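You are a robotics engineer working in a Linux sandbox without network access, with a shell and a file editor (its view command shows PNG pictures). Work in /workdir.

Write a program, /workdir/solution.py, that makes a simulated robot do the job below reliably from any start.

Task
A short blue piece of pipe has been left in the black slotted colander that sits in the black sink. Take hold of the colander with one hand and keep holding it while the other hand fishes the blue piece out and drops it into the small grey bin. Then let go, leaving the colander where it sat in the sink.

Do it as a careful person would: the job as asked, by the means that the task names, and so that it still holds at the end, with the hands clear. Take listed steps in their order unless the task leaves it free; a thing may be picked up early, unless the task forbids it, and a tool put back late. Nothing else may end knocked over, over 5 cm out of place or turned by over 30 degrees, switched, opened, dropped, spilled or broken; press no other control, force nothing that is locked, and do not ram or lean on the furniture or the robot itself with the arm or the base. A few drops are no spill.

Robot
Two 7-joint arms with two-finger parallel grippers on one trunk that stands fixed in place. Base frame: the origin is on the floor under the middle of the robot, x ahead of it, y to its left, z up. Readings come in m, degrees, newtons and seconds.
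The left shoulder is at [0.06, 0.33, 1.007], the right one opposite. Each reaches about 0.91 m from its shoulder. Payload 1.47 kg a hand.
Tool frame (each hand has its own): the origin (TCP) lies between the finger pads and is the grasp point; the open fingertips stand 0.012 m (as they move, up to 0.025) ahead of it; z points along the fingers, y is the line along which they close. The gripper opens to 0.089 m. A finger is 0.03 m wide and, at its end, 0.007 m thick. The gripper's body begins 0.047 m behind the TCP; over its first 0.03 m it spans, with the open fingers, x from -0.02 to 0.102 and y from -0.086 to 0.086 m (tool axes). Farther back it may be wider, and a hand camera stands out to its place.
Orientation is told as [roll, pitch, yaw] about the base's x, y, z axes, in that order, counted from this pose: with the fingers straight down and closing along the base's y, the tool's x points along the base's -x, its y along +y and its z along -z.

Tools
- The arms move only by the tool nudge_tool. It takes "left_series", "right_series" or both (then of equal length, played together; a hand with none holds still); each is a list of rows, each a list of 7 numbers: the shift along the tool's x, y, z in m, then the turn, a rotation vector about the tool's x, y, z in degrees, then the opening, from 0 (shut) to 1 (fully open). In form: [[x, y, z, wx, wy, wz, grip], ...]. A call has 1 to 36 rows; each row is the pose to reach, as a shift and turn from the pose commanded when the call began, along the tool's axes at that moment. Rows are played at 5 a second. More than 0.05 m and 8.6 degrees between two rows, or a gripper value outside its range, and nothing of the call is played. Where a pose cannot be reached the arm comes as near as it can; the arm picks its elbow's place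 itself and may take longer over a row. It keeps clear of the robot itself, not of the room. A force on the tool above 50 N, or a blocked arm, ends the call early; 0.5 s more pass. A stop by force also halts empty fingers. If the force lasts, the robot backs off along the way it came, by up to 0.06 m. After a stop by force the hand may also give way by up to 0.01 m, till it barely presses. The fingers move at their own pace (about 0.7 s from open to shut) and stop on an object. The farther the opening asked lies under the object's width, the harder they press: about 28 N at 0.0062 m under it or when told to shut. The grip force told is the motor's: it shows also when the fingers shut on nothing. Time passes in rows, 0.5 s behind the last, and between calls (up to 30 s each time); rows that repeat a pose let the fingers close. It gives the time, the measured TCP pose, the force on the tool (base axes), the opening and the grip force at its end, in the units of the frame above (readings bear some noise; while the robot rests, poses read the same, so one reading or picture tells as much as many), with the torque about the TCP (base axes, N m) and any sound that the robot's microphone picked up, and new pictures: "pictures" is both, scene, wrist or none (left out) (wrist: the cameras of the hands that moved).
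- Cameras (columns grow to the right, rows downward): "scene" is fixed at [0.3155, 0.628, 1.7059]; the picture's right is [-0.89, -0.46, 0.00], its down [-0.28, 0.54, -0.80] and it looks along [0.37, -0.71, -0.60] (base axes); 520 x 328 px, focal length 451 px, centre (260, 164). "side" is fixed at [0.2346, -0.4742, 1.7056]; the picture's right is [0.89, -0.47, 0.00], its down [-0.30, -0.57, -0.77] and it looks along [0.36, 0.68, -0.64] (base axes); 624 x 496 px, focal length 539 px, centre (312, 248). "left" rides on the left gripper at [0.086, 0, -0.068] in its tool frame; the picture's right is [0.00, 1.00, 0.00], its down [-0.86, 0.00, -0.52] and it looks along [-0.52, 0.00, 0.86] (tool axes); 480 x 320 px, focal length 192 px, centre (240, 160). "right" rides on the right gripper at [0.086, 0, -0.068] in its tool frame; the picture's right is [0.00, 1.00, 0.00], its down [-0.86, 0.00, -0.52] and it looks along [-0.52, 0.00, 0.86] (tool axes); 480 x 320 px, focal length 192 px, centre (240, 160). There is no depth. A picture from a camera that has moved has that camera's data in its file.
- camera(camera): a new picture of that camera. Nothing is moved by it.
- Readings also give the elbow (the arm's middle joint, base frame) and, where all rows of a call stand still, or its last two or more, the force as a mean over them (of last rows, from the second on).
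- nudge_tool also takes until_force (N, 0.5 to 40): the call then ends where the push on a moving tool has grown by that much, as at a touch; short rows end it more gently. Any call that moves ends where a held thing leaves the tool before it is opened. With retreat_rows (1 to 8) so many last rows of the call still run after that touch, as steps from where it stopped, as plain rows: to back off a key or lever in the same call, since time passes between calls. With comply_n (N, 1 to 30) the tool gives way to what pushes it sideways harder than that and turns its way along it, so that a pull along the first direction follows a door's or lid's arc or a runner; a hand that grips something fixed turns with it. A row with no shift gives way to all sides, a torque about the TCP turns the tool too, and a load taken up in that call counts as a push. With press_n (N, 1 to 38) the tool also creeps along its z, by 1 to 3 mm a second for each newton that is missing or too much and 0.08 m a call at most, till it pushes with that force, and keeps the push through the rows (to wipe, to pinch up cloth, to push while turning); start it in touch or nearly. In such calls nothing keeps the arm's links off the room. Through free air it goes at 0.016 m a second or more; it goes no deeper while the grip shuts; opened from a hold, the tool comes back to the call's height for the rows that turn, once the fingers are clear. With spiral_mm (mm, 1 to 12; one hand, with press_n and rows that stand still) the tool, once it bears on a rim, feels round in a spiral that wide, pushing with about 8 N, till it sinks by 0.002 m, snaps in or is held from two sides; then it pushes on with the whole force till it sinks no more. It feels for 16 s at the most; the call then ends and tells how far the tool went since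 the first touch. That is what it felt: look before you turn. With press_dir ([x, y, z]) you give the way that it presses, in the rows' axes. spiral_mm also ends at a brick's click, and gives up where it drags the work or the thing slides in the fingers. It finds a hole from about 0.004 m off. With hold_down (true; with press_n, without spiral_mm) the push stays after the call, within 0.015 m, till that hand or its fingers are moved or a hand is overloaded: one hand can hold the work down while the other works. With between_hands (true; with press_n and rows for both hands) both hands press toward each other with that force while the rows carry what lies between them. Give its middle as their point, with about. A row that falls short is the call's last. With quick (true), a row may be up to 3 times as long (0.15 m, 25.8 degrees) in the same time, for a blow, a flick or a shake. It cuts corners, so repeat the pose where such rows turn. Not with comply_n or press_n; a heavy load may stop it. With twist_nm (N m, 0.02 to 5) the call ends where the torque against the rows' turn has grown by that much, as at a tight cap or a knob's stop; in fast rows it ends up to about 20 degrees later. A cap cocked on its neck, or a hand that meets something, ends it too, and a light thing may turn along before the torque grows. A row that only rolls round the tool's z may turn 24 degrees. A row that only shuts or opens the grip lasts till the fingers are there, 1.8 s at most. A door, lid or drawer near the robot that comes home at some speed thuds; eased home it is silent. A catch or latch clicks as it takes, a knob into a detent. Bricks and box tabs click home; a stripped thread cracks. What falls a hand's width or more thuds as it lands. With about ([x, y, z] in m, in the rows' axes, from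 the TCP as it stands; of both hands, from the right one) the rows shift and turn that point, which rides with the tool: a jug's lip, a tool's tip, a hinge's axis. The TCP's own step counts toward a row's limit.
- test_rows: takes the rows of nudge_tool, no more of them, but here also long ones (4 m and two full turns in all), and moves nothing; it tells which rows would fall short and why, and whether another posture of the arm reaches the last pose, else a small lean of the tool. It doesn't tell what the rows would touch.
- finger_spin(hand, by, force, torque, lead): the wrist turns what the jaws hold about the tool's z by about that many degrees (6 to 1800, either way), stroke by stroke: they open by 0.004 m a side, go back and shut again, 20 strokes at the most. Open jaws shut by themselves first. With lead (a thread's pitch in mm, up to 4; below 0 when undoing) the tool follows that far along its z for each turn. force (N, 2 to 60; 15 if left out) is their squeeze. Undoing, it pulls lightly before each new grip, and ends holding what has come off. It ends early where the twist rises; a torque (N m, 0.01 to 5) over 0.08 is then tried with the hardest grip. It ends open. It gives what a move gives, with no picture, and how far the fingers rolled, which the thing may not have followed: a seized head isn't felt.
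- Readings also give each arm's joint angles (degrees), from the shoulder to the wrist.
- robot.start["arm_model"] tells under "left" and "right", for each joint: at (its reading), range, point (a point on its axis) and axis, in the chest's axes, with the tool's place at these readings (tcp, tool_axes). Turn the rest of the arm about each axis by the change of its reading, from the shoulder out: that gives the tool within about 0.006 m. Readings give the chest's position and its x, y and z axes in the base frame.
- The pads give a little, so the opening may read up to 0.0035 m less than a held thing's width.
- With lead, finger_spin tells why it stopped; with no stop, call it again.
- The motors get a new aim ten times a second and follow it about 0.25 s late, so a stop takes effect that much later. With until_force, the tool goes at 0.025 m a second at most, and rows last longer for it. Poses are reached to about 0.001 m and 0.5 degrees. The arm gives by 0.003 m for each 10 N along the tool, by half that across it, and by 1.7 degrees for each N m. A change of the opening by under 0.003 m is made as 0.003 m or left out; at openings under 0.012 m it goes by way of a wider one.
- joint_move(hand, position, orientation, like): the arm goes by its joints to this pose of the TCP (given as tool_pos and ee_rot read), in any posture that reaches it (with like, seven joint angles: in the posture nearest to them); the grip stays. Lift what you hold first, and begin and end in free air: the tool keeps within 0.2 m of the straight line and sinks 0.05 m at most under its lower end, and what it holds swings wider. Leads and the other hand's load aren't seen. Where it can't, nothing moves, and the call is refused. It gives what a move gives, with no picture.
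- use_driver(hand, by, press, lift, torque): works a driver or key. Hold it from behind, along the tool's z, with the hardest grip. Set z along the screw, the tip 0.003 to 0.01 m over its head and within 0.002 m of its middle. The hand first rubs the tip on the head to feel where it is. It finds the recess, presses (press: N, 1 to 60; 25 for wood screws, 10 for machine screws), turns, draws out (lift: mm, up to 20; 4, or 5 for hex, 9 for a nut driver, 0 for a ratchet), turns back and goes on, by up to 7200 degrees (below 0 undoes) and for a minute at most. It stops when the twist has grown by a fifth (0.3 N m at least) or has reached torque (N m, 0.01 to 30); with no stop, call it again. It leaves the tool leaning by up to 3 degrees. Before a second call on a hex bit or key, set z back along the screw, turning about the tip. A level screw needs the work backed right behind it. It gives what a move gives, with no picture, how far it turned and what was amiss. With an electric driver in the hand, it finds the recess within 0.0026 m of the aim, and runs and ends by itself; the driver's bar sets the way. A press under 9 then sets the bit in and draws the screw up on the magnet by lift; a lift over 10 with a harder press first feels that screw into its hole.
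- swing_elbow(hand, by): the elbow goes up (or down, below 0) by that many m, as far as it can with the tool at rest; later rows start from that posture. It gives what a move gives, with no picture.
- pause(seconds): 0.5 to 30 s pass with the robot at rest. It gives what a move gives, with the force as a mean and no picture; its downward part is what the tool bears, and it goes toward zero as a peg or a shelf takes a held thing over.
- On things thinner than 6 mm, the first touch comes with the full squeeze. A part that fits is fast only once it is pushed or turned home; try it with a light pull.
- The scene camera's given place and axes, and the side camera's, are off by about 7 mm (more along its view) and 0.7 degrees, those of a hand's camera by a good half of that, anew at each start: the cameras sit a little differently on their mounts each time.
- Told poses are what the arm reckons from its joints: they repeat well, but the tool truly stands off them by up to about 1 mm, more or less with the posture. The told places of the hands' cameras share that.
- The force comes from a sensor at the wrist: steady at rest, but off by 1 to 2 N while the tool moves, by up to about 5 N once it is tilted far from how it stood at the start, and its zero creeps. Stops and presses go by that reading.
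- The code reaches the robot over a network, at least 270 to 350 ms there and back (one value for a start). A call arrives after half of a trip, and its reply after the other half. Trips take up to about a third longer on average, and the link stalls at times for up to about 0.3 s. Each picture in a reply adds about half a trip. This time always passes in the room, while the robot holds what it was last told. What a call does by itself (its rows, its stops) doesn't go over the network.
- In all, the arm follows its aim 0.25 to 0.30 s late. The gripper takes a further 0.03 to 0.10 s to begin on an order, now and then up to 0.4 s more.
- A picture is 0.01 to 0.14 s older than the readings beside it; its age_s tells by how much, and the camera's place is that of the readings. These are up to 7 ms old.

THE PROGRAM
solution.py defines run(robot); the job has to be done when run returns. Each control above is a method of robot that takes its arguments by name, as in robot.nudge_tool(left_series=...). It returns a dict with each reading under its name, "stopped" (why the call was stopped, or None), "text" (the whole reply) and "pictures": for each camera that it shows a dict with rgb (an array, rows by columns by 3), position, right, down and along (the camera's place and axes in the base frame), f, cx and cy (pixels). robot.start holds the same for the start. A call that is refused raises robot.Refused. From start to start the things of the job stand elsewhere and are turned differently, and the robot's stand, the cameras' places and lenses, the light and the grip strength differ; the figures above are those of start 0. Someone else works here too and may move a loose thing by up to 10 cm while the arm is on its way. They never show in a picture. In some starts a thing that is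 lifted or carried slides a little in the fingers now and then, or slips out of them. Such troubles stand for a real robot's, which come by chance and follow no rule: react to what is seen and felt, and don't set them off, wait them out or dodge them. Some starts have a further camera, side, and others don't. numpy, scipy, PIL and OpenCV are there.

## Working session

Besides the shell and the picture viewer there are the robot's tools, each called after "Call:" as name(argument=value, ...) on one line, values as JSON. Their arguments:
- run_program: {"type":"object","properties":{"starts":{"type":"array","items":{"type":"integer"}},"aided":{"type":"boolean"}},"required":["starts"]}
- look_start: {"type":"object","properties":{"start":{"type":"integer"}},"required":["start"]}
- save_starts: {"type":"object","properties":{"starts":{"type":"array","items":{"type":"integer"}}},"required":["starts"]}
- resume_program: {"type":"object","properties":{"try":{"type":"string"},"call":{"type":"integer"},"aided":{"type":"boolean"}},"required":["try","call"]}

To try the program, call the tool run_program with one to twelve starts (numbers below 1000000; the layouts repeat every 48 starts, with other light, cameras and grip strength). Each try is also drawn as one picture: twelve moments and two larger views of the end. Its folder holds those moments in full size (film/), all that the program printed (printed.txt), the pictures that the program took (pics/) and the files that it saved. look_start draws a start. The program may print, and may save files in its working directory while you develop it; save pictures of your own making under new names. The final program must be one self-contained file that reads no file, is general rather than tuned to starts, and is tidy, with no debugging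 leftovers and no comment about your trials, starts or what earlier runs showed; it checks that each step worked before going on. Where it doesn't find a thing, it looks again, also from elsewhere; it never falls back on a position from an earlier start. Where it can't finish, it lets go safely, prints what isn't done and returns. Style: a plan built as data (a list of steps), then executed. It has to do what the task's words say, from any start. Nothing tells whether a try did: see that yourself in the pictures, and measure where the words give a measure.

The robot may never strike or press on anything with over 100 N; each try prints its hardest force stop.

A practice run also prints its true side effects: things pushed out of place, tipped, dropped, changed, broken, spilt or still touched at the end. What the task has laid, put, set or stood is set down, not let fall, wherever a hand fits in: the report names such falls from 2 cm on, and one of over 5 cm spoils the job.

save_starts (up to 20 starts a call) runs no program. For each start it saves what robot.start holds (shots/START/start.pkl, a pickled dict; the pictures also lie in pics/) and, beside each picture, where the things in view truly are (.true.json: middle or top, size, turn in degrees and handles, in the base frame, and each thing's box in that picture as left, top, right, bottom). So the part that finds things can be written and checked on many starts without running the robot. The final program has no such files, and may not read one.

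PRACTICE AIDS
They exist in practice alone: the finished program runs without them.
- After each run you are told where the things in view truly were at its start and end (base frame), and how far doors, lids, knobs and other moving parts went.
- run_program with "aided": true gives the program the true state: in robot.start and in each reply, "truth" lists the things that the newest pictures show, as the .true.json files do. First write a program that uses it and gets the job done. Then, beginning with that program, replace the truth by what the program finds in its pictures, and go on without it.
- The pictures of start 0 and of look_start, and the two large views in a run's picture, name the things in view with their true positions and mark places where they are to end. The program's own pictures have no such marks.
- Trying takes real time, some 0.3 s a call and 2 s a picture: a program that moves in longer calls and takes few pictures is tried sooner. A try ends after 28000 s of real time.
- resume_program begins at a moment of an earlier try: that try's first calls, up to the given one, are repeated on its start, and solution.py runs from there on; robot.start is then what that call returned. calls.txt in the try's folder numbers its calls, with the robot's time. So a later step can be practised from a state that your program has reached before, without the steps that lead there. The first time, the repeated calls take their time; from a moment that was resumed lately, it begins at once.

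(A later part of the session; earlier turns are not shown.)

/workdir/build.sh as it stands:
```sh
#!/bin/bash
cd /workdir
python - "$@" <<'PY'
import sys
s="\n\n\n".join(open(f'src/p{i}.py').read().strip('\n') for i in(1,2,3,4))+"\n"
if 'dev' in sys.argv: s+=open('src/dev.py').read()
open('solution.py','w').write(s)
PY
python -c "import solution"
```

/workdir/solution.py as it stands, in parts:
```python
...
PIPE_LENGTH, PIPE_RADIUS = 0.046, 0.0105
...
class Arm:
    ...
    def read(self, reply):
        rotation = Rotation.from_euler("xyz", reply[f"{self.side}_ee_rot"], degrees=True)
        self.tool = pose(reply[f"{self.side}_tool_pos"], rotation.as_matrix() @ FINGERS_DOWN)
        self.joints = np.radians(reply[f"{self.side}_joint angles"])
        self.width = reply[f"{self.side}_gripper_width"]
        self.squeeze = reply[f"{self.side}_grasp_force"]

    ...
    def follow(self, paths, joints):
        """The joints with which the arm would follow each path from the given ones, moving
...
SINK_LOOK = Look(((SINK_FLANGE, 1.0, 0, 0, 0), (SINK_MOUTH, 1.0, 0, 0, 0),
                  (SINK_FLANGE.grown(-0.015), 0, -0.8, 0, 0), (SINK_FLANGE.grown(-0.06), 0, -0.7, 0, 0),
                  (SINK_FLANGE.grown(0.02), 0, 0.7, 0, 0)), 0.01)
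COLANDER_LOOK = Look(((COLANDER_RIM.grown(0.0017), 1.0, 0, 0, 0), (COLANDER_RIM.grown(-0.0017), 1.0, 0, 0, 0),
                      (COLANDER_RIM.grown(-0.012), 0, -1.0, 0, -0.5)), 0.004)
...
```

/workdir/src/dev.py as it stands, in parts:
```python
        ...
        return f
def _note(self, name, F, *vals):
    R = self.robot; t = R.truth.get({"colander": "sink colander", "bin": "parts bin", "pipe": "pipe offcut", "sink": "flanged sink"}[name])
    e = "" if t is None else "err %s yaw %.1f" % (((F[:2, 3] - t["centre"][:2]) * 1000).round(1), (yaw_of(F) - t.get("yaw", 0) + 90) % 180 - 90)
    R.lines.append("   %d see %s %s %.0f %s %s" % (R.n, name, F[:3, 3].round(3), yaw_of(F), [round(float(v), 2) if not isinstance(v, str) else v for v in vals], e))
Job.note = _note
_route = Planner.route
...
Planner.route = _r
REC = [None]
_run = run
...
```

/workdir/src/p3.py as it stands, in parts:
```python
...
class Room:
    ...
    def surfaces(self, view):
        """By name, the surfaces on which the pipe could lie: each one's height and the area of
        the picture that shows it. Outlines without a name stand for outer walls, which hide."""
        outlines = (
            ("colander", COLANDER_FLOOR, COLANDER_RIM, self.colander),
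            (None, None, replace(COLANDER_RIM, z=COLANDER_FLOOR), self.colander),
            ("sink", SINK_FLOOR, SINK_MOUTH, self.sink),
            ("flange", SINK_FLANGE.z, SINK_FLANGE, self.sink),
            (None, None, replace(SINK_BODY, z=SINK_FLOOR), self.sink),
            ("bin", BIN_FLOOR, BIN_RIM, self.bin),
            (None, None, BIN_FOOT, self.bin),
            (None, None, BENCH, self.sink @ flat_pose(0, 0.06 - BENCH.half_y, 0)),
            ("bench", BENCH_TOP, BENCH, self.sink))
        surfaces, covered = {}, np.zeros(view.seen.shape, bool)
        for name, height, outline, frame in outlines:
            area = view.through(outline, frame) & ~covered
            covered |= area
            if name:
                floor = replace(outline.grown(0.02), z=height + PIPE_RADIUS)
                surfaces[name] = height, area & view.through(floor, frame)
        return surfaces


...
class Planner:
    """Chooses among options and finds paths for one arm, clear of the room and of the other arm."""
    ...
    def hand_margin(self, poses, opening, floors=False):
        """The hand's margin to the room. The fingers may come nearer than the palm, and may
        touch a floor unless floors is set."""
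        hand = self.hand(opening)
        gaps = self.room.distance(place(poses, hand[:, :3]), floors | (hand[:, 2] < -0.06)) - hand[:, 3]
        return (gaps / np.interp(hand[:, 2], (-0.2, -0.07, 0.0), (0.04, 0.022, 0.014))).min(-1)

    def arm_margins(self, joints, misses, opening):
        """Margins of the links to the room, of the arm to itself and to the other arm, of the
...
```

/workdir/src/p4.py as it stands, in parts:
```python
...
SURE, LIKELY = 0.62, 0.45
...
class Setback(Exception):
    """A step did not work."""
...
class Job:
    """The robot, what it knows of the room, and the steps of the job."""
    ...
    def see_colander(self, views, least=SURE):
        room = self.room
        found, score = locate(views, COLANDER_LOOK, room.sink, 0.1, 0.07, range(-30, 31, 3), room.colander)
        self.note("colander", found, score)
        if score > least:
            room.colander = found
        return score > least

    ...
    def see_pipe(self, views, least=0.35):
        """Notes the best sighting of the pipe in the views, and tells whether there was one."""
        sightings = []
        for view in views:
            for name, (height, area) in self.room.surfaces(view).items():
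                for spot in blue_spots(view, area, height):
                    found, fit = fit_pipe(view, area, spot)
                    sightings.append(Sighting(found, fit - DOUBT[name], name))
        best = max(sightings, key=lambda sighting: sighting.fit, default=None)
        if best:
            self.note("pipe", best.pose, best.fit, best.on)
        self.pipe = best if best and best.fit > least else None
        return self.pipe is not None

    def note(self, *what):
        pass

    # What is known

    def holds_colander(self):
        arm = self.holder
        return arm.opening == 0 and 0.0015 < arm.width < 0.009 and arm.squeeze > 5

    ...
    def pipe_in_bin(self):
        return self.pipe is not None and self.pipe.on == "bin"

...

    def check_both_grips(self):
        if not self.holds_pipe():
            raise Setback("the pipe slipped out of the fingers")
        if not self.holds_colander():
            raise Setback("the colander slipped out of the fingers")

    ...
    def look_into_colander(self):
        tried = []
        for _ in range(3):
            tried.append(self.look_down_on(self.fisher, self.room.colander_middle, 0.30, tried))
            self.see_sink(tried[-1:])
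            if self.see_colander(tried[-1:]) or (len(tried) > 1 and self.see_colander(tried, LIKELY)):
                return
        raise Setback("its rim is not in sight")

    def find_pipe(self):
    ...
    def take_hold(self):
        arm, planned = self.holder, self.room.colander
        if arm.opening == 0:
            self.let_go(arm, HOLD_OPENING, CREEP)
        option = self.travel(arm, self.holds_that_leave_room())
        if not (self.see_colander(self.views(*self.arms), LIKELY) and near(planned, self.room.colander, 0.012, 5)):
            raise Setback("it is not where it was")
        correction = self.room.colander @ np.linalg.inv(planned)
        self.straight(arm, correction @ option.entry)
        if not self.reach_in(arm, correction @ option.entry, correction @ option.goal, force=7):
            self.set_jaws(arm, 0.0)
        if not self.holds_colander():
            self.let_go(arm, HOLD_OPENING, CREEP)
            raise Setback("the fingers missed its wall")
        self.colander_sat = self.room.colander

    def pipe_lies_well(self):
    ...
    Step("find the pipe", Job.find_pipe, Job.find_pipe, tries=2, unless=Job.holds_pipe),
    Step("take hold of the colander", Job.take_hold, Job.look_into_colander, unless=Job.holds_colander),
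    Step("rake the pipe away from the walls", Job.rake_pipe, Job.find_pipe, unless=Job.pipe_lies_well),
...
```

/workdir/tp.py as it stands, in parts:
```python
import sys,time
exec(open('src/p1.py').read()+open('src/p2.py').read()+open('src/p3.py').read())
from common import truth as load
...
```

```bash
cd /workdir && cp -r src src_bak2 && python - <<'E'
import re
s=open('src/p3.py').read()
s=s.replace("""        for name, height, outline, frame in outlines:
            area""","""        for name, height, outline, frame in outlines:
            if name and view.position[2] < height + PIPE_LENGTH:
                continue
            area""")
s=re.sub(r"\n +self\.last = .*","",s)
open('src/p3.py','w').write(s)
s=open('src/p4.py').read()
s=s.replace("""        if best:
            self.note("pipe", best.pose, best.fit, best.on)
""","")
s=re.sub(r"\n +self\.note\(.*","",s)
s=s.replace("""    def note(self, *what):
        pass

""","")
s=s.replace("""    def check_both_grips(self):""","""    def hold_taken(self):
        return self.holds_colander() or self.pipe_in_bin()

    def check_both_grips(self):""")
s=s.replace("Job.look_into_colander, unless=Job.holds_colander),","Job.look_into_colander, unless=Job.hold_taken),")
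s=s.replace("""            if self.see_colander(tried[-1:]) or (len(tried) > 1 and self.see_colander(tried, LIKELY)):
                return
""","""            if self.see_colander(tried[-1:]) or (len(tried) > 1 and self.see_colander(tried, LIKELY)):
                self.colander_sat = self.room.colander
                return
""")
s=s.replace("""            raise Setback("the fingers missed its wall")
        self.colander_sat = self.room.colander
""","""            raise Setback("the fingers missed its wall")
""")
open('src/p4.py','w').write(s)

s=open('src/dev.py').read()
old=s[s.index("Job.note = _note"):s.index("REC = [None]")]
new='''_locate = locate
def locate(views, look, *a):
    r = _locate(views, look, *a)
    _note(REC[0], "sink" if look is SINK_LOOK else "colander" if look is COLANDER_LOOK else "bin", *r); return r
_see = Job.see_pipe
def _s(self, *a, **k):
    r = _see(self, *a, **k)
    if r: _note(REC[0], "pipe", self.pipe.pose, self.pipe.fit, self.pipe.on)
    else: REC[0].lines.append("   %d no pipe" % REC[0].n)
    return r
Job.see_pipe = _s
_route = Planner.route
def _r(self, option, *a):
    t = time.time(); p = _route(self, option, *a); m = -1
    if p is not None:
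        j, mi = self.arm.follow(p[None, ::10], self.arm.joints); m = min(self.arm_margins(j, mi, option.opening)[0, 8:].min(), self.hand_margin(p[80::10], option.opening, True).min())
    REC[0].lines.append("   route %s margin %.2f optcost %.2f open %.3f lean %.0f t %.1f" % (self.arm.side, m, option.cost, option.opening, np.degrees(np.arccos(-option.goal[2, 2])), time.time() - t))
    return p
Planner.route = _r
'''
s=s.replace(old,new).replace("def _note(self, name, F, *vals):\n    R = self.robot; t =","def _note(R, name, F, *vals):\n    t =")
open('src/dev.py','w').write(s)
E
./build.sh && (python -m pyflakes solution.py || true); awk 'length>120{print FILENAME": "FNR": "length}' solution.py; python - <<'E'
import ast,re
s=open('/workdir/solution.py').read(); t=ast.parse(s)
names=set()
for n in ast.walk(t):
    if isinstance(n,(ast.FunctionDef,ast.ClassDef)): names.add(n.name)
    if isinstance(n,ast.Name) and isinstance(n.ctx,ast.Store): names.add(n.id)
    if isinstance(n,ast.Attribute) and isinstance(n.ctx,ast.Store): names.add(n.attr)
    if isinstance(n,ast.alias): names.add(n.asname or n.name)
print([n for n in names if len(re.findall(r'\b'+n+r'\b',s))<2])
E
sed -n '/^# ---.* the job/,$p' solution.py | sed -n '225,400p'
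```

```text
['__len__', '__getitem__']
            for arm, first in self.first_poses.items():
                self.straight(arm, pose(first[:3, 3] + shift, turn(Z, yaw) @ first[:3, :3]))
            raise Setback("they are not all in sight")
        self.fisher, self.holder = sorted(
            self.arms.values(), key=lambda arm: np.linalg.norm(arm.shoulder - self.room.colander_middle))

    def look_into_colander(self):
        tried = []
        for _ in range(3):
            tried.append(self.look_down_on(self.fisher, self.room.colander_middle, 0.30, tried))
            self.see_sink(tried[-1:])
            if self.see_colander(tried[-1:]) or (len(tried) > 1 and self.see_colander(tried, LIKELY)):
                self.colander_sat = self.room.colander
                return
        raise Setback("its rim is not in sight")

    def find_pipe(self):
        arm, room = self.fisher, self.room
        self.back_out(arm)
        if arm.opening == 0:
            self.let_go(arm, VIEW_OPENING)
        tried = self.views(arm.side)
        if self.see_pipe(tried):
            return
        spots = [room.colander_middle, room.bin_middle, room.colander_middle, *place(room.sink, HIDING_PLACES)]
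        if self.see_pipe(tried + self.views(self.holder.side, *self.fixed_cameras), least=0.1):
            spots.insert(0, self.pipe.pose[:3, 3])
        for spot in spots:
            try:
                tried.append(self.look_down_on(arm, spot, 0.30, tried))
            except Setback:
                continue
            if self.see_pipe(tried[-1:]):
                return
        raise Setback("it is nowhere in sight")

    def holds_that_leave_room(self):
        """Ways to hold the colander, each with the cost of fishing and dropping beside it."""
        room = self.room
        holds, hold_joints, _ = Planner(room, self.holder).rank(ways_to_hold(room.colander))
        holds, load, work = holds[:60], self.load, []
        if load is None:
            work.append(Planner(room, self.fisher).rank(ways_to_pick(self.pipe.pose)))
            load = pose(0.01 * Z, np.eye(3))
        work.append(Planner(room, self.fisher, load=load).rank(
            ways_to_drop(room.bin_middle, SHALLOW_RISE, load, 0.042)))
        holds.cost[:] = 0
        for options, joints, _ in work:
            fisher = self.fisher.balls(joints[:100], hand_balls(VIEW_OPENING))
            for i in range(len(holds)):
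                gaps = spacing(*fisher, *self.holder.balls(hold_joints[i, 1], hand_balls(WALL))).min(1)
                holds.cost[i] += (options.cost[:100] + worry(gaps / 0.06)).min(initial=2.0)
        return holds.relative()

    def take_hold(self):
        arm, planned = self.holder, self.room.colander
        if arm.opening == 0:
            self.let_go(arm, HOLD_OPENING, CREEP)
        option = self.travel(arm, self.holds_that_leave_room())
        if not (self.see_colander(self.views(*self.arms), LIKELY) and near(planned, self.room.colander, 0.012, 5)):
            raise Setback("it is not where it was")
        correction = self.room.colander @ np.linalg.inv(planned)
        self.straight(arm, correction @ option.entry)
        if not self.reach_in(arm, correction @ option.entry, correction @ option.goal, force=7):
            self.set_jaws(arm, 0.0)
        if not self.holds_colander():
            self.let_go(arm, HOLD_OPENING, CREEP)
            raise Setback("the fingers missed its wall")

    def pipe_lies_well(self):
        if self.pipe_taken() or self.pipe.on != "colander":
            return True
        grips = self.planner(self.fisher).rank(ways_to_pick(self.pipe.pose))[0]
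        return grips.cost.min(initial=np.inf) < AWKWARD_GRIP / max(self.failed_grips, 1)

    def rake_pipe(self):
        """Strokes the pipe toward the colander's middle until it can be gripped."""
        arm = self.fisher
        for _ in range(3):
            ways = turn(Z, yaw_of(self.pipe.pose) + np.arange(0, 360, 90)) @ X
            lengths = np.minimum(ways @ (self.room.colander_middle - self.pipe.pose[:3, 3]), 0.055)
            for i in (i for i in (0, 2, 1, 3) if lengths[i] > 0.02):
                stroke = lengths[i] * ways[i]
                options = self.planner(arm).with_room_for(ways_to_rake(self.pipe.pose, stroke), stroke)
                if len(options):
                    break
            else:
                return
            option = self.travel(arm, options)
            self.straight(arm, between(option.entry, option.goal, (0.8,))[0])
            on_top = self.reach_in(arm, option.entry, option.goal, force=3, pace=FEEL) and i in (0, 2)
            press = {"press_n": 5, "press_dir": (-arm.tool[2, :3]).tolist()} if on_top else {}
            self.straight(arm, shifted(arm.tool, stroke), CREEP, until_force=10 if on_top else 6, **press)
            self.straight(arm, shifted(arm.tool, 0.02 * Z), CREEP)
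            self.find_pipe()
            if self.pipe_lies_well():
                return

    def corrected(self, option, planned):
        """The entry and goal of a grip, moved to where the pipe is seen now. Where a wall hides
        it from the hand's camera, the last sighting stands."""
        view, last = self.views(self.fisher.side)[0], self.pipe
        if self.see_pipe([view]):
            self.pipe.pose = aligned(self.pipe.pose, planned)
        elif share_in_sight(view, self.room.surfaces(view)[last.on][1], last.pose) < 0.75:
            self.pipe = last
        if self.pipe is None or not near(planned, self.pipe.pose, 0.008, 12):
            raise Setback("it is not where it was")
        return self.pipe.pose @ np.linalg.inv(planned) @ np.array([option.entry, option.goal])

    def grip_pipe(self):
        arm, planned = self.fisher, self.pipe.pose
        self.failed_grips += 1
        option = self.travel(arm, ways_to_pick(planned))
        entry, goal = self.corrected(option, planned)
        self.exits[arm] = entry
        self.straight(arm, between(entry, goal, (0.7,))[0])
        entry, goal = self.corrected(option, planned)
        self.reach_in(arm, entry, goal, force=6)
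        self.set_jaws(arm, 0.0)
        if not self.holds_pipe():
            self.let_go(arm, option.opening)
            raise Setback("the fingers missed it")
        self.failed_grips = 0
        self.load, self.release_opening = np.linalg.inv(arm.tool) @ self.pipe.pose, option.opening

    def lift_pipe(self):
        self.check_both_grips()
        self.back_out(self.fisher)
        self.check_both_grips()

    def carry_pipe(self):
        arm, planned = self.fisher, self.room.bin
        option = self.travel(arm, ways_to_drop(self.room.bin_middle, SHALLOW_RISE, self.load, self.release_opening))
        self.check_both_grips()
        if not (self.see_bin(self.views(arm.side, *self.fixed_cameras)) and near(planned, self.room.bin, 0.015, 10)):
            raise Setback("the bin is not where it was")
        self.drop = shifted(np.array([option.entry, option.goal]), self.room.bin[:3, 3] - planned[:3, 3])

    def drop_pipe(self):
        arm, planned = self.fisher, self.room.bin
        self.reach_in(arm, *self.drop, force=6)
        self.check_both_grips()
        if self.see_bin(self.views(arm.side)) and not near(planned, self.room.bin, 0.02, 15):
            raise Setback("the bin has moved")
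        if arm.tool[2, 3] > self.drop[1, 2, 3] + 0.025:
            raise Setback("something is in the way")
        self.let_go(arm, self.release_opening)
        self.check_pipe_in_bin()

    def check_pipe_in_bin(self):
        views = self.views(self.fisher.side)
        if not (self.see_bin(views) and self.see_pipe(views) and self.pipe_in_bin()):
            raise Setback("the pipe is not to be seen in the bin")

    def release_colander(self):
        self.let_go(self.holder, HOLD_OPENING, CREEP)

    def stand_clear(self):
        self.look_down_on(self.holder, self.room.colander_middle, 0.36)
        self.look_down_on(self.fisher, self.room.bin_middle, 0.30)

    def check_colander(self):
        seen = self.see_colander(self.views(self.holder.side), LIKELY)
        if not (seen and near(self.colander_sat, self.room.colander, 0.02, 10)):
            raise Setback("it is not seen where it sat")

    def give_up(self):
        """Lays the pipe back into the colander, if it is held, and frees both hands."""
        arm = self.fisher
        with contextlib.suppress(Setback, self.robot.Refused):
            if self.holds_pipe():
                option = self.travel(arm, ways_to_drop(self.room.colander_middle, DEEP_RISE, self.load,
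                                                       self.release_opening))
                self.reach_in(arm, option.entry, option.goal, force=6)
                self.let_go(arm, self.release_opening)
python3.13: No module named pyflakes
```

```bash
cd /workdir && wc -l src/p*.py solution.py && cat build.sh && grep -n "surfaces" src/p*.py
```

```text
   301 src/p1.py
   268 src/p2.py
   356 src/p3.py
   450 src/p4.py
  1379 solution.py
  2754 total
#!/bin/bash
cd /workdir
python - "$@" <<'PY'
import sys
s="\n\n\n".join(open(f'src/p{i}.py').read().strip('\n') for i in(1,2,3,4))+"\n"
if 'dev' in sys.argv: s+=open('src/dev.py').read()
open('solution.py','w').write(s)
PY
python -c "import solution"
src/p3.py:40:    def surfaces(self, view):
src/p3.py:41:        """By name, the surfaces on which the pipe could lie: each one's height and the area of
src/p3.py:53:        surfaces, covered = {}, np.zeros(view.seen.shape, bool)
src/p3.py:61:                surfaces[name] = height, area & view.through(floor, frame)
src/p3.py:62:        return surfaces
src/p4.py:187:            for name, (height, area) in self.room.surfaces(view).items():
src/p4.py:329:        elif share_in_sight(view, self.room.surfaces(view)[last.on][1], last.pose) < 0.75:
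```

```bash
cd /workdir && cat src/p1.py
```

```text
"""Hold the colander with one hand while the other moves the blue pipe into the grey bin.

The file has five parts: geometry, a model of the arms, vision, the choice of grasps and
paths, and the job itself, which is a list of steps (PLAN) that run() works through.
Lengths are in metres and poses are 4 x 4 matrices in the robot's base frame.
"""
import collections
import contextlib
import itertools
from dataclasses import dataclass, replace
from typing import Callable

import cv2
import numpy as np
from scipy.optimize import minimize
from scipy.spatial.transform import Rotation

# ------------------------------------------------------------------------------ geometry

X, Y, Z = np.eye(3)
FINGERS_DOWN = np.diag([-1.0, 1.0, -1.0])


def turn(axis, degrees):
    """Rotation matrices about one axis, one for each angle."""
    vectors = np.multiply.outer(np.radians(degrees), axis)
    return from_rotvec(vectors)


def from_rotvec(vectors):
    flat = Rotation.from_rotvec(np.reshape(vectors, (-1, 3))).as_matrix()
    return flat.reshape(np.shape(vectors) + (3,))


def to_rotvec(rotations):
    flat = Rotation.from_matrix(np.reshape(rotations, (-1, 3, 3))).as_rotvec()
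    return flat.reshape(np.shape(rotations)[:-1])


def pose(position, rotation):
    position = np.asarray(position, float)
    out = np.zeros(np.broadcast_shapes(position.shape[:-1], rotation.shape[:-2]) + (4, 4))
    out[..., :3, :3], out[..., :3, 3], out[..., 3, 3] = rotation, position, 1.0
    return out


def flat_pose(x, y, yaw):
    return pose([x, y, 0.0], turn(Z, yaw))


def yaw_of(frame):
    return np.degrees(np.arctan2(frame[1, 0], frame[0, 0]))


def shifted(frames, shift):
    return pose(frames[..., :3, 3] + shift, frames[..., :3, :3])


def place(frames, points):
    """Points given in the frames' own axes, told in the base frame."""
    return np.asarray(points) @ frames[..., :3, :3].swapaxes(-1, -2) + frames[..., None, :3, 3]


def local(frame, points):
    """Points of the base frame, told in one frame's own axes."""
    return (points - frame[:3, 3]) @ frame[:3, :3]


def between(first, last, shares):
    """Poses on the straight way from first to last; the shares make a new axis."""
    shares = np.asarray(shares)[:, None]
    shift = (last[..., :3, 3] - first[..., :3, 3])[..., None, :]
    spin = to_rotvec(last[..., :3, :3] @ first[..., :3, :3].swapaxes(-1, -2))[..., None, :]
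    return pose(first[..., None, :3, 3] + shares * shift,
                from_rotvec(shares * spin) @ first[..., None, :3, :3])


def gap(first, last):
    """Distance (m) and angle (degrees) between two poses."""
    spin = to_rotvec(first[:3, :3].T @ last[:3, :3])
    return np.linalg.norm(last[:3, 3] - first[:3, 3]), np.degrees(np.linalg.norm(spin))


def aligned(frame, earlier):
    """The frame, or the same turned half round if that is nearer to the earlier one."""
    if frame[:3, 0] @ earlier[:3, 0] < 0:
        return pose(frame[:3, 3], turn(Z, 180) @ frame[:3, :3])
    return frame


def near(frame, other, distance, degrees):
    shift, angle = gap(frame, other)
    return shift < distance and angle < degrees


def grid(*values):
    """Every combination of the values, as one array for each argument."""
    return np.array(list(itertools.product(*values)), float).T


@dataclass(frozen=True)
class Outline:
    """A level rectangle with round corners, centred on its thing's frame."""
    half_x: float
    half_y: float
    corner: float
    z: float

    def outside(self, points):
        """Signed level distance from the outline."""
        dx = np.abs(points[..., 0]) - (self.half_x - self.corner)
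        dy = np.abs(points[..., 1]) - (self.half_y - self.corner)
        beyond = np.hypot(np.maximum(dx, 0), np.maximum(dy, 0))
        return beyond + np.minimum(np.maximum(dx, dy), 0) - self.corner

    def samples(self, step):
        """Points along the straight sides, and the sides' directions there."""
        points, tangents = [], []
        for along, across, length, offset in ((X, Y, self.half_x, self.half_y),
                                              (Y, X, self.half_y, self.half_x)):
            span = length - self.corner
            for side, s in itertools.product((-1, 1), np.linspace(-span, span, int(2 * span / step))):
                points.append(s * along + side * offset * across + self.z * Z)
                tangents.append(along)
        return np.array(points), np.array(tangents)

    def grown(self, by):
        return Outline(self.half_x + by, self.half_y + by, max(self.corner + by, 0.0), self.z)


def prism(level, z, bottom, top):
    """Signed distance from an upright prism, given the level distance from its section."""
    upright = np.maximum(z - top, bottom - z)
    beyond = np.hypot(np.maximum(level, 0), np.maximum(upright, 0))
    return beyond + np.minimum(np.maximum(level, upright), 0)


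# Measures of the workplace and the things in it. Where they stand is found in the pictures.
# The sink's frame has x along its length and y toward its front, where the robot stands.
BENCH_TOP = 0.900
BENCH = Outline(0.400, 0.335, 0.0, BENCH_TOP)
SINK_FLANGE = Outline(0.262, 0.190, 0.012, 1.140)
SINK_BODY = Outline(0.225, 0.175, 0.030, 1.140)
SINK_MOUTH = Outline(0.215, 0.165, 0.030, 1.140)
SINK_FLOOR = 1.061
SIDE_WALL, SIDE_WALL_SKEW, CABINET = -0.418, 0.1, 0.85
COLANDER_RIM = Outline(0.1283, 0.0983, 0.020, 1.183)
COLANDER_FLOOR = 1.065
BIN_RIM = Outline(0.054, 0.064, 0.008, 0.950)
BIN_FOOT = Outline(0.050, 0.060, 0.004, BENCH_TOP)
BIN_FLOOR = 0.904
WALL = 0.004
PIPE_LENGTH, PIPE_RADIUS = 0.046, 0.0105

# ---------------------------------------------------------------------------------- arms

TRUNK_RADIUS, STAND_TOP = 0.05, 0.76
FULL_OPENING = 0.089
FULL_REACH = 0.649
WRIST_BEHIND_TCP, WRIST_OFFSET = 0.247, 0.076
CAMERA_AT = np.array([0.086, 0.0, -0.068])
CAMERA_LEAN = 31.0

# Balls that cover the right arm when all its joints read 0: link, x, y, z from the shoulder,
# radius. The left arm is its mirror image.
LINK_BALLS = np.array([
    (0, 0, 0, -0.2, 0.05), (0, 0, 0, -0.1, 0.055), (0, 0, 0, 0, 0.058),
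    (1, 0, 0.08, 0, 0.05), (1, 0, 0.08, 0.1, 0.05), (1, 0, 0, 0.1, 0.048),
    (1, 0, 0, 0.16, 0.046), (1, 0, 0, 0.21, 0.046),
    (2, 0.03, 0, 0.26, 0.048), (2, 0.053, 0.03, 0.293, 0.048), (2, 0.053, -0.02, 0.293, 0.048),
    (3, 0.053, -0.07, 0.293, 0.045), (3, 0.015, -0.07, 0.335, 0.043),
    (3, -0.025, -0.06, 0.38, 0.046), (3, -0.025, 0, 0.39, 0.045), (3, -0.025, 0, 0.44, 0.044),
    (4, -0.025, -0.005, 0.49, 0.043), (4, -0.025, -0.035, 0.54, 0.04),
    (4, -0.025, -0.058, 0.585, 0.038), (4, -0.025, -0.06, 0.636, 0.04),
    (5, -0.025, 0.025, 0.636, 0.043), (5, -0.025, -0.01, 0.636, 0.043),
    (5, -0.065, 0, 0.64, 0.043)])
BELOW_WRIST = LINK_BALLS[:, 0] < 5

# Balls of the hand in the tool frame: x, y, z, radius.
PALM_BALLS = np.array([
    (0, 0, -0.07, 0.023), (0, -0.032, -0.07, 0.023), (0, 0.032, -0.07, 0.023),
    (0, -0.022, -0.1, 0.031), (0, 0.022, -0.1, 0.031), (0, -0.008, -0.13, 0.037),
    (0, 0.008, -0.13, 0.037), (0, 0, -0.165, 0.039), (0, -0.047, -0.165, 0.012),
    (0, 0.047, -0.165, 0.012), (0, 0, -0.2, 0.04), (0, 0, -0.247, 0.044),
    (-0.042, 0, -0.102, 0.018), (-0.053, -0.01, -0.088, 0.006), (-0.053, 0.01, -0.088, 0.006),
    (-0.053, -0.01, -0.116, 0.006), (-0.053, 0.01, -0.116, 0.006)])
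CAMERA_BALLS = np.array([(0.06, 0, -0.1, 0.008), (0.089, 0, -0.078, 0.019)])


def link_angle(width):
    """How far the fingers' links stand out from the tool's z at this opening."""
    return np.arcsin((width / 2 - 0.009) / 0.055)


def tip_ahead(width):
    """How far the fingertips stand ahead of the TCP at this opening."""
    return 0.055 * np.cos(link_angle(width)) - 0.030


def finger_balls(width, side):
    pad, tip, knuckle = width / 2, tip_ahead(width), link_angle(width) + np.radians(30)
    balls = [(edge * (0.015 - r), pad + r, tip - back, r) for edge in (-1, 1)
             for r, back in ((0.0035, 0.0035), (0.0045, 0.018), (0.007, 0.036))]
    balls += [(0, pad + 0.018, tip - 0.054, 0.014),
              (0, 0.035 + 0.046 * np.sin(knuckle), 0.046 * np.cos(knuckle) - 0.091, 0.009)]
    return np.array(balls) * (1, side, 1, 1)


def hand_balls(width):
    return np.vstack([finger_balls(width, -1), finger_balls(width, 1), PALM_BALLS, CAMERA_BALLS])


def spacing(centres, radii, other_centres, other_radii):
    """The narrowest gap between two sets of balls (the first may come in a batch)."""
    a, b = centres.astype(np.float32), other_centres.astype(np.float32)
    squares = (a * a).sum(-1)[..., None] - 2 * a @ b.swapaxes(-1, -2) + (b * b).sum(-1)[..., None, :]
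    gaps = np.sqrt(np.maximum(squares, 0)) - np.add.outer(radii, other_radii).astype(np.float32)
    return gaps.min((-1, -2))


class Arm:
    """Kinematics and latest readings of one arm."""

    def __init__(self, side, start):
        model = start["arm_model"][side]
        chest = pose(start["chest position"], np.array(start["chest axes"]).T)
        self.side = side
        self.points = place(chest, model["point"])
        self.axes = np.array(model["axis"]) @ chest[:3, :3].T
        self.axes /= np.linalg.norm(self.axes, axis=1, keepdims=True)
        self.shoulder = self.points[0]
        self.at, self.range = np.radians(model["at"]), np.radians(model["range"])
        self.tool_at = chest @ pose(model["tcp"], np.array(model["tool_axes"]).T)
        self.twists = np.zeros((7, 4, 4))
        self.twists[:, :3, :3] = np.cross(np.eye(3), self.axes[:, None])
        self.twists[:, :3, 3] = np.cross(self.points, self.axes)
        self.links = LINK_BALLS[:, 0].astype(int)
        upright = self.shoulder + LINK_BALLS[:, 1:4] * (1, -1 if side == "left" else 1, 1)
        back = np.linalg.inv(self.frames(np.zeros(7)))[self.links]
        self.link_centres = place(back, upright[:, None])
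        self.opening = FULL_OPENING
        self.read(start)

    def read(self, reply):
        rotation = Rotation.from_euler("xyz", reply[f"{self.side}_ee_rot"], degrees=True)
        self.tool = pose(reply[f"{self.side}_tool_pos"], rotation.as_matrix() @ FINGERS_DOWN)
        self.joints = np.radians(reply[f"{self.side}_joint angles"])
        self.width = reply[f"{self.side}_gripper_width"]
        self.squeeze = reply[f"{self.side}_grasp_force"]

    def frames(self, joints):
        """How each link has moved from where the model was told."""
        angles = (joints - self.at)[..., None, None]
        moves = (np.eye(4) + np.sin(angles) * self.twists
                 + (1 - np.cos(angles)) * (self.twists @ self.twists))
        for i in range(1, 7):
            moves[..., i, :, :] = moves[..., i - 1, :, :] @ moves[..., i, :, :]
        return moves

    def balls(self, joints, hand):
        """Centres and radii of the balls of the whole arm, links first."""
        frames = self.frames(joints)
        links = place(frames[..., self.links, :, :], self.link_centres)[..., 0, :]
        rest = place(frames[..., -1, :, :] @ self.tool_at, hand[:, :3])
        return np.concatenate([links, rest], -2), np.r_[LINK_BALLS[:, 4], hand[:, 3]]

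    def spare_reach(self, tools):
        """How much nearer the wrist is to the shoulder than the stretched arm would put it."""
        axis = tools[..., :3, 2]
        wrist = tools[..., :3, 3] - WRIST_BEHIND_TCP * axis - self.shoulder
        along = (wrist * axis).sum(-1)
        across = np.linalg.norm(wrist - along[..., None] * axis, axis=-1)
        return FULL_REACH - np.hypot(along, across - WRIST_OFFSET)

    def follow(self, paths, joints):
        """The joints with which the arm would follow each path from the given ones, moving
        them least, and by how much it would miss each pose."""
        joints, found, misses = np.broadcast_to(joints, (len(paths), 7)), [], []
        for aim in paths.swapaxes(0, 1):
            for _ in range(3):
                frames = self.frames(joints)
                tool = frames[:, -1] @ self.tool_at
                rest = aim[:, :3, :3] @ tool[:, :3, :3].swapaxes(1, 2)
                spin = (rest - rest.swapaxes(1, 2))[:, (2, 0, 1), (1, 2, 0)] / 2
                error = np.hstack([aim[:, :3, 3] - tool[:, :3, 3], 0.2 * spin])
                axes = (frames[..., :3, :3] @ self.axes[..., None])[..., 0]
                levers = tool[:, None, :3, 3] - place(frames, self.points[:, None])[..., 0, :]
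                rates = np.concatenate([np.cross(axes, levers), 0.2 * axes], -1)
                normal = rates.swapaxes(1, 2) @ rates + 2e-5 * np.eye(6)
                step = (rates @ np.linalg.solve(normal, error[..., None]))[..., 0]
                joints = joints + np.clip(step, -0.4, 0.4)
            found.append(joints)
            misses.append(np.linalg.norm(error, axis=1))
        return np.stack(found, 1), np.stack(misses, 1)

    def spare_angle(self, joints):
        """Degrees left to the nearest joint stop, or to the stretched elbow."""
        stops = np.minimum(joints - self.range[:, 0], self.range[:, 1] - joints).min(-1)
        return np.minimum(np.degrees(stops), np.degrees(joints[..., 3]) - 30)
```

```bash
cd /workdir && cat src/p2.py
```

```text
# -------------------------------------------------------------------------------- vision

BALL_SPOKES = grid(*[(-1, 1)] * 3).T * 0.75
FIXED_CAMERA_WEIGHT, LEAST_SIGHT, CONFIRMED = 0.6, 0.15, 0.3

# Edges of an open finger that the hand's own camera sees, in the tool frame.
FINGER_EDGES = np.array([
    [(-0.0147, 0.0444, 0.008), (-0.0147, 0.0444, -0.024)],
    [(0.0146, 0.0444, 0.007), (0.0146, 0.0444, -0.024)],
    [(-0.012, 0.0444, 0.010), (0.012, 0.0444, 0.010)],
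    [(-0.012, 0.0444, -0.0266), (0.012, 0.0444, -0.0266)],
    [(0.016, 0.0512, 0.009), (0.016, 0.0514, -0.007)],
    [(0.016, 0.0521, -0.008), (0.016, 0.0521, -0.028)],
    [(0.016, 0.0464, 0.007), (0.016, 0.0464, -0.027)],
    [(0.016, 0.046, 0.0094), (0.016, 0.051, 0.0094)]])
FINGER_SCREW, SCREW_RADIUS = np.array([0.013, 0.0555, -0.0339]), 0.0045


class View:
    """One picture with its camera, and maps of its edges and colours."""

    def __init__(self, picture, weight=1.0):
        self.position = np.array(picture["position"], float)
        self.axes = np.array([picture["right"], picture["down"], picture["along"]], float)
        self.focal, self.middle = picture["f"], np.array([picture["cx"], picture["cy"]]) - 0.5
        self.weight = weight
        colours = cv2.GaussianBlur(np.log(picture["rgb"].astype(np.float32) + 12), (0, 0), 0.8)
        smooth = cv2.GaussianBlur(picture["rgb"].astype(np.float32), (0, 0), 0.8) + 6
        self.blue = np.maximum(np.log(smooth[..., 2] / smooth[..., :2].mean(2)) - 0.05, 0)
        self.seen = np.ones(self.blue.shape, np.float32)
        light, warmth = colours.mean(2), colours[..., 0] - colours[..., 2]
        light -= np.percentile(light, 85)
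        wood = (warmth / max(np.percentile(warmth, 85), 0.45) - 0.35) / 0.3
        self.tones = np.dstack([wood, (-0.9 - light) / 0.4, (light + 0.6) / 0.4]).clip(0, 1).astype(np.float32)
        slope = cv2.Sobel(colours, -1, 1, 0) + 1j * cv2.Sobel(colours, -1, 0, 1)
        squared = (slope ** 2).sum(2)
        tensor = np.dstack([squared.real, squared.imag, (np.abs(slope) ** 2).sum(2)])
        tensor = cv2.GaussianBlur(tensor.astype(np.float32), (0, 0), 0.8)
        grain = 6 * np.median(tensor[..., 2])
        self.edges = tensor[..., :2] / (tensor[..., 2:] + grain)

    def project(self, points):
        """Pixels of the points; those behind the camera fall outside the picture."""
        seen = (points - self.position) @ self.axes.T
        pixels = self.middle + self.focal * seen[..., :2] / np.maximum(seen[..., 2:], 0.01)
        return np.where(seen[..., 2:] > 0.01, pixels, -1e4)

    def on_level(self, pixels, z):
        """Where the pixels' rays come down to a height (the camera's place if it is lower)."""
        ways = (pixels - self.middle) / self.focal @ self.axes[:2] + self.axes[2]
        return self.position + ways * min(z - self.position[2], 0) / np.minimum(ways[..., 2:], -1e-6)

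    def through(self, outline, frame):
        """A mask of the pixels whose rays pass through an outline."""
        pixels = np.dstack(np.indices(self.seen.shape)[::-1])
        return outline.outside(local(frame, self.on_level(pixels, outline.z))) < 0

    def silhouette(self, points):
        """A mask of the convex body that the points span."""
        mask = np.zeros(self.seen.shape, np.uint8)
        pixels = self.project(points)
        pixels = pixels[np.abs(pixels).max(1) < 5e3]
        if len(pixels) > 2:
            hull = cv2.convexHull(np.round(pixels * 16).astype(np.int32))
            cv2.fillConvexPoly(mask, hull, 1, cv2.LINE_8, 4)
        return mask > 0

    def hide(self, centres, radii):
        """Leaves out the part of the picture that these balls, taken as one body, cover."""
        points = centres[:, None] + radii[:, None, None] * BALL_SPOKES
        self.seen[self.silhouette(points.reshape(-1, 3))] = 0

    def sample(self, image, points):
        """Values of a map at points that come as rows and columns; 0 out of the picture."""
        pixels = self.project(points).astype(np.float32)
        return cv2.remap(image, pixels[..., 0], pixels[..., 1], cv2.INTER_LINEAR)

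    def sight(self, points, sink=None):
        """How much this view counts for each point: 0 where an arm or the sink hides it."""
        away = self.position - points
        share = self.sample(self.seen, points) * self.weight * (0.4 / np.linalg.norm(away, axis=-1))
        if sink is not None:
            for outline, z in ((SINK_FLANGE, SINK_FLANGE.z), (SINK_BODY, SINK_FLOOR)):
                crossing = points + away * np.clip((z - points[..., 2:]) / away[..., 2:], 0, 1)
                share[(outline.outside(local(sink, crossing)) < 0) & (self.position[2] > z)] = 0
        return share

    def edge_fit(self, points, tangents):
        """Up to 1 where an edge runs along the tangent, down to -1 where one runs across."""
        step = (self.project(points + 0.001 * tangents) - self.project(points)) @ (1, 1j)
        edges = self.sample(self.edges, points) @ (1, 1j)
        return -(edges * np.conj(step) ** 2).real / (np.abs(step) ** 2 + 1e-9)


def mount_error(picture, tool):
    """How far a hand's camera sits off its told place (tool axes), seen from the open fingers."""
    shares = np.linspace(0, 1, 12)[:, None, None]
    spans = FINGER_EDGES[:, 1] - FINGER_EDGES[:, 0]
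    spokes = turn(X, np.arange(0, 360, 10)) @ Y
    points = np.vstack([*(FINGER_EDGES[:, 0] + shares * spans), FINGER_SCREW + SCREW_RADIUS * spokes])
    tangents = np.vstack([np.tile(spans / np.linalg.norm(spans, axis=1)[:, None], (12, 1)),
                          np.cross(X, spokes)])
    points, tangents = (np.vstack([a, a * (1, -1, 1)]) for a in (points, tangents))
    view, best = View(picture), np.zeros(3)
    for span, count in ((0.012, 21), (0.0012, 7)):
        errors = best + grid(*[np.linspace(-span, span, count)] * 3).T
        fit = view.edge_fit(place(tool, points - errors[:, None]), tangents @ tool[:3, :3].T)
        best = errors[fit.mean(1).argmax()]
    return best


@dataclass(frozen=True)
class Look:
    """How an open, rectangular thing appears. Each cue is an outline, the first of them its top,
    with what an edge, wood, darkness and brightness count for along it. The thing is sought on
    a grid of the given cell size."""
    cues: tuple
    cell: float


SINK_LOOK = Look(((SINK_FLANGE, 1.0, 0, 0, 0), (SINK_MOUTH, 1.0, 0, 0, 0),
                  (SINK_FLANGE.grown(-0.015), 0, -0.8, 0, 0), (SINK_FLANGE.grown(-0.06), 0, -0.7, 0, 0),
                  (SINK_FLANGE.grown(0.02), 0, 0.7, 0, 0)), 0.01)
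COLANDER_LOOK = Look(((COLANDER_RIM.grown(0.0017), 1.0, 0, 0, 0), (COLANDER_RIM.grown(-0.0017), 1.0, 0, 0, 0),
                      (COLANDER_RIM.grown(-0.012), 0, -1.0, 0, -0.5)), 0.004)
BIN_LOOK = Look(((BIN_RIM.grown(0.001), 1.0, 0, 0, 0), (BIN_RIM.grown(-0.0015), 1.0, -0.3, -0.3, 0),
                 (BIN_RIM.grown(-0.007), 0, -0.9, 0, 0), (BIN_RIM.grown(-0.032), 0, -0.6, -0.6, 0),
                 (BIN_RIM.grown(0.008), 0, 0.45, 0, 0), (BIN_FOOT.grown(-0.008), 0, -0.6, 0, 0),
                 (BIN_FOOT.grown(0.010), 0, 0.35, 0, 0)), 0.004)
SHADED_BIN_LOOK = Look(tuple((outline, edge, wood, 0, 0) for outline, edge, wood, *_ in BIN_LOOK.cues), 0.004)


def top_view(views, points, sink):
    """Edges (two maps), wood, darkness and brightness that the views show on a level grid."""
    maps, cover = 0, LEAST_SIGHT
    for view in views:
        sight = view.sight(points, sink)
        edges = view.sample(view.edges, points) @ (1, 1j)
        normal = np.exp(0.5j * np.angle(edges))
        pixels = view.project(points) @ (1, 1j)
        level = sum(unit * (np.gradient(pixels, axis=axis) * np.conj(normal)).real
                    for unit, axis in ((1, 1), (1j, 0)))
        edges = -np.abs(edges) * np.exp(2j * np.angle(level))
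        maps = maps + sight[..., None] * np.dstack([edges.real, edges.imag, view.sample(view.tones, points)])
        cover = cover + sight[..., None]
    return (maps / cover).astype(np.float32)


def search(views, look, frame, half_x, half_y, yaws, sink):
    """For each yaw, the scores and poses of the likeliest places in a rectangle round a frame."""
    top, cell = look.cues[0][0], look.cell
    pad = int((np.hypot(top.half_x, top.half_y) + 0.03) / cell)

    def level_grid(columns, rows):
        x, y = np.meshgrid(np.arange(-columns, columns + 1), np.arange(-rows, rows + 1))
        return np.dstack([x * cell, y * cell, np.full(x.shape, top.z)])

    area = level_grid(int(half_x / cell) + pad, int(half_y / cell) + pad)
    maps, patch = top_view(views, place(frame, area), sink), level_grid(pad, pad)
    for yaw in yaws:
        own, template = patch @ turn(Z, yaw), 0
        lengthwise = np.abs(own[..., 1]) - top.half_y > np.abs(own[..., 0]) - top.half_x
        course = np.where(lengthwise, 1, -1) * np.exp(2j * np.radians(yaw))
        for outline, edge, *tones in (cue for cue in look.cues if cue[0].z == top.z):
            line = np.exp(-(outline.outside(own) / cell) ** 2)[..., None]
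            worth = np.dstack([edge * course.real, edge * course.imag, np.ones(own.shape) * tones])
            template = template + worth * line / line.sum()
        template = template.astype(np.float32)
        scores = sum(cv2.matchTemplate(maps[..., i], template[..., i], cv2.TM_CCORR) for i in range(5))
        for _ in range(2):
            row, column = np.unravel_index(scores.argmax(), scores.shape)
            yield scores[row, column], frame @ flat_pose(*area[row + pad, column + pad, :2], yaw)
            cv2.circle(scores, (int(column), int(row)), 4, -9.0, -1)


def refine(views, look, frame, sink):
    """The nearby pose that fits the views best, and its score."""
    samples = [outline.samples(look.cell) for outline, *_ in look.cues]
    points, tangents = (np.vstack(a)[None] for a in zip(*samples))
    worth = np.vstack([np.tile(cue[1:], (len(own), 1)) / len(own) for cue, (own, _) in zip(look.cues, samples)])
    sights = np.array([view.sight(place(frame, points), sink) for view in views])
    sights /= sights.sum(0) + LEAST_SIGHT

    def moved(step):
        return frame @ flat_pose(*step[:2] * look.cell / 2, step[2])

    def misfit(step):
        trial = moved(step)
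        spots, ways = place(trial, points), tangents @ trial[:3, :3].T
        return -sum((np.dstack([view.edge_fit(spots, ways), view.sample(view.tones, spots)])
                     * worth * sight[..., None]).sum() for view, sight in zip(views, sights))

    start = min(grid(*[(-1.5, 0, 1.5)] * 3).T, key=misfit)
    result = minimize(misfit, start, method="Nelder-Mead",
                      options={"initial_simplex": start + 0.7 * np.eye(4, 3), "xatol": 0.1, "fatol": 0.005})
    return moved(result.x), -result.fun


def locate(views, look, frame, half_x, half_y, yaws, last_seen=None, sink=None):
    """The pose of a thing near a frame, and how well the views bear it out. A fit that only
    confirms the place at which the thing was last seen counts for more."""
    guesses = [] if last_seen is None else [last_seen]
    for _, guess in sorted(search(views, look, frame, half_x, half_y, yaws, sink), key=lambda found: -found[0]):
        apart = (gap(guess, other) for other in guesses)
        if len(guesses) < 5 and all(shift > 2 * look.cell or 8 < angle < 172 for shift, angle in apart):
            guesses.append(guess)
    fits = [refine(views, look, guess, sink) for guess in guesses]
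    if last_seen is not None:
        fits = [(aligned(found, last_seen), score) for found, score in fits]
        fits = [(found, score + CONFIRMED * near(found, last_seen, 0.012, 5)) for found, score in fits]
    return max(fits, key=lambda fit: fit[1])


PIPE_HULL = np.vstack([end * PIPE_LENGTH / 2 * X + PIPE_RADIUS * turn(X, np.arange(0, 360, 20)) @ Y
                       for end in (-1, 1)])


def blue_spots(view, area, height):
    """Up to two spots on a surface that look bluer than their surroundings."""
    radius = int(view.focal * PIPE_RADIUS / max(view.position[2] - height, 0.1)) + 1
    contrast = cv2.blur(view.blue, (radius + 1,) * 2) - cv2.blur(view.blue, (8 * radius + 1,) * 2)
    contrast *= view.seen * area
    for _ in range(2):
        _, peak, _, pixel = cv2.minMaxLoc(contrast)
        if peak > 0.13:
            yield view.on_level(np.array(pixel), height + PIPE_RADIUS) - PIPE_RADIUS * Z
        cv2.circle(contrast, pixel, 4 * radius, 0, -1)


def share_in_sight(view, area, pipe):
    """How much of the pipe falls within an area of the picture and is not hidden by an arm."""
    points = np.vstack([PIPE_HULL * (share, 0.7, 0.7) for share in (0.25, 0.75)])
    return view.sample(view.seen * area, place(pipe, points)[None]).mean()


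def fit_pipe(view, area, spot):
    """The pose of the pipe (x along it), lying or standing near a spot on a floor, that covers
    the blue in an area of the picture best, and how well the two overlap."""
    zoom = 3
    reach = int(view.focal * PIPE_LENGTH / np.linalg.norm(spot - view.position)) + 8
    middle, size = view.project(spot + PIPE_RADIUS * Z), (2 * reach * zoom,) * 2
    to_crop = np.c_[zoom * np.eye(2), zoom * (reach - middle)]
    seen = cv2.warpAffine(view.seen * area, to_crop, size)
    blue = cv2.warpAffine(view.blue, to_crop, size)
    blue -= np.percentile(blue[seen > 0], 60)
    nearby_peak = cv2.dilate(blue, np.ones((5 * zoom,) * 2, np.uint8))
    nearby_peak = np.maximum(nearby_peak, max(0.6 * nearby_peak[reach * zoom, reach * zoom], 0.26))
    blue = np.clip(4 * blue / nearby_peak - 1.2, 0, 1) * seen

    def posed(step, upright):
        return pose(spot + (*0.002 * step[:2], PIPE_LENGTH / 2 if upright else PIPE_RADIUS),
                    turn(Y, -90) if upright else turn(Z, 10 * step[2]))

    def misfit(step, upright):
        pixels = (view.project(place(posed(step, upright), PIPE_HULL)) - middle + reach) * zoom
        body = np.zeros(size, np.uint8)
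        cv2.fillConvexPoly(body, cv2.convexHull(np.round(pixels * 16).astype(np.int32)), 1, cv2.LINE_8, 4)
        shared = (blue * body).sum()
        return -shared / (blue.sum() + (seen * body).sum() - shared + 1)

    fits = []
    for upright, turns in ((False, np.arange(0, 18, 1.5)), (True, (0,))):
        start = min(grid((-5, 0, 5), (-5, 0, 5), turns).T, key=lambda step: misfit(step, upright))
        result = minimize(misfit, start, args=(upright,), method="Nelder-Mead",
                          options={"initial_simplex": start + 1.5 * np.eye(4, 3), "xatol": 0.05, "fatol": 0.002})
        fits.append((posed(result.x, upright), -result.fun - 0.1 * upright))
    found, overlap = max(fits, key=lambda fit: fit[1])
    return found, overlap * min(share_in_sight(view, area, found) / 0.9, 1.0)
```

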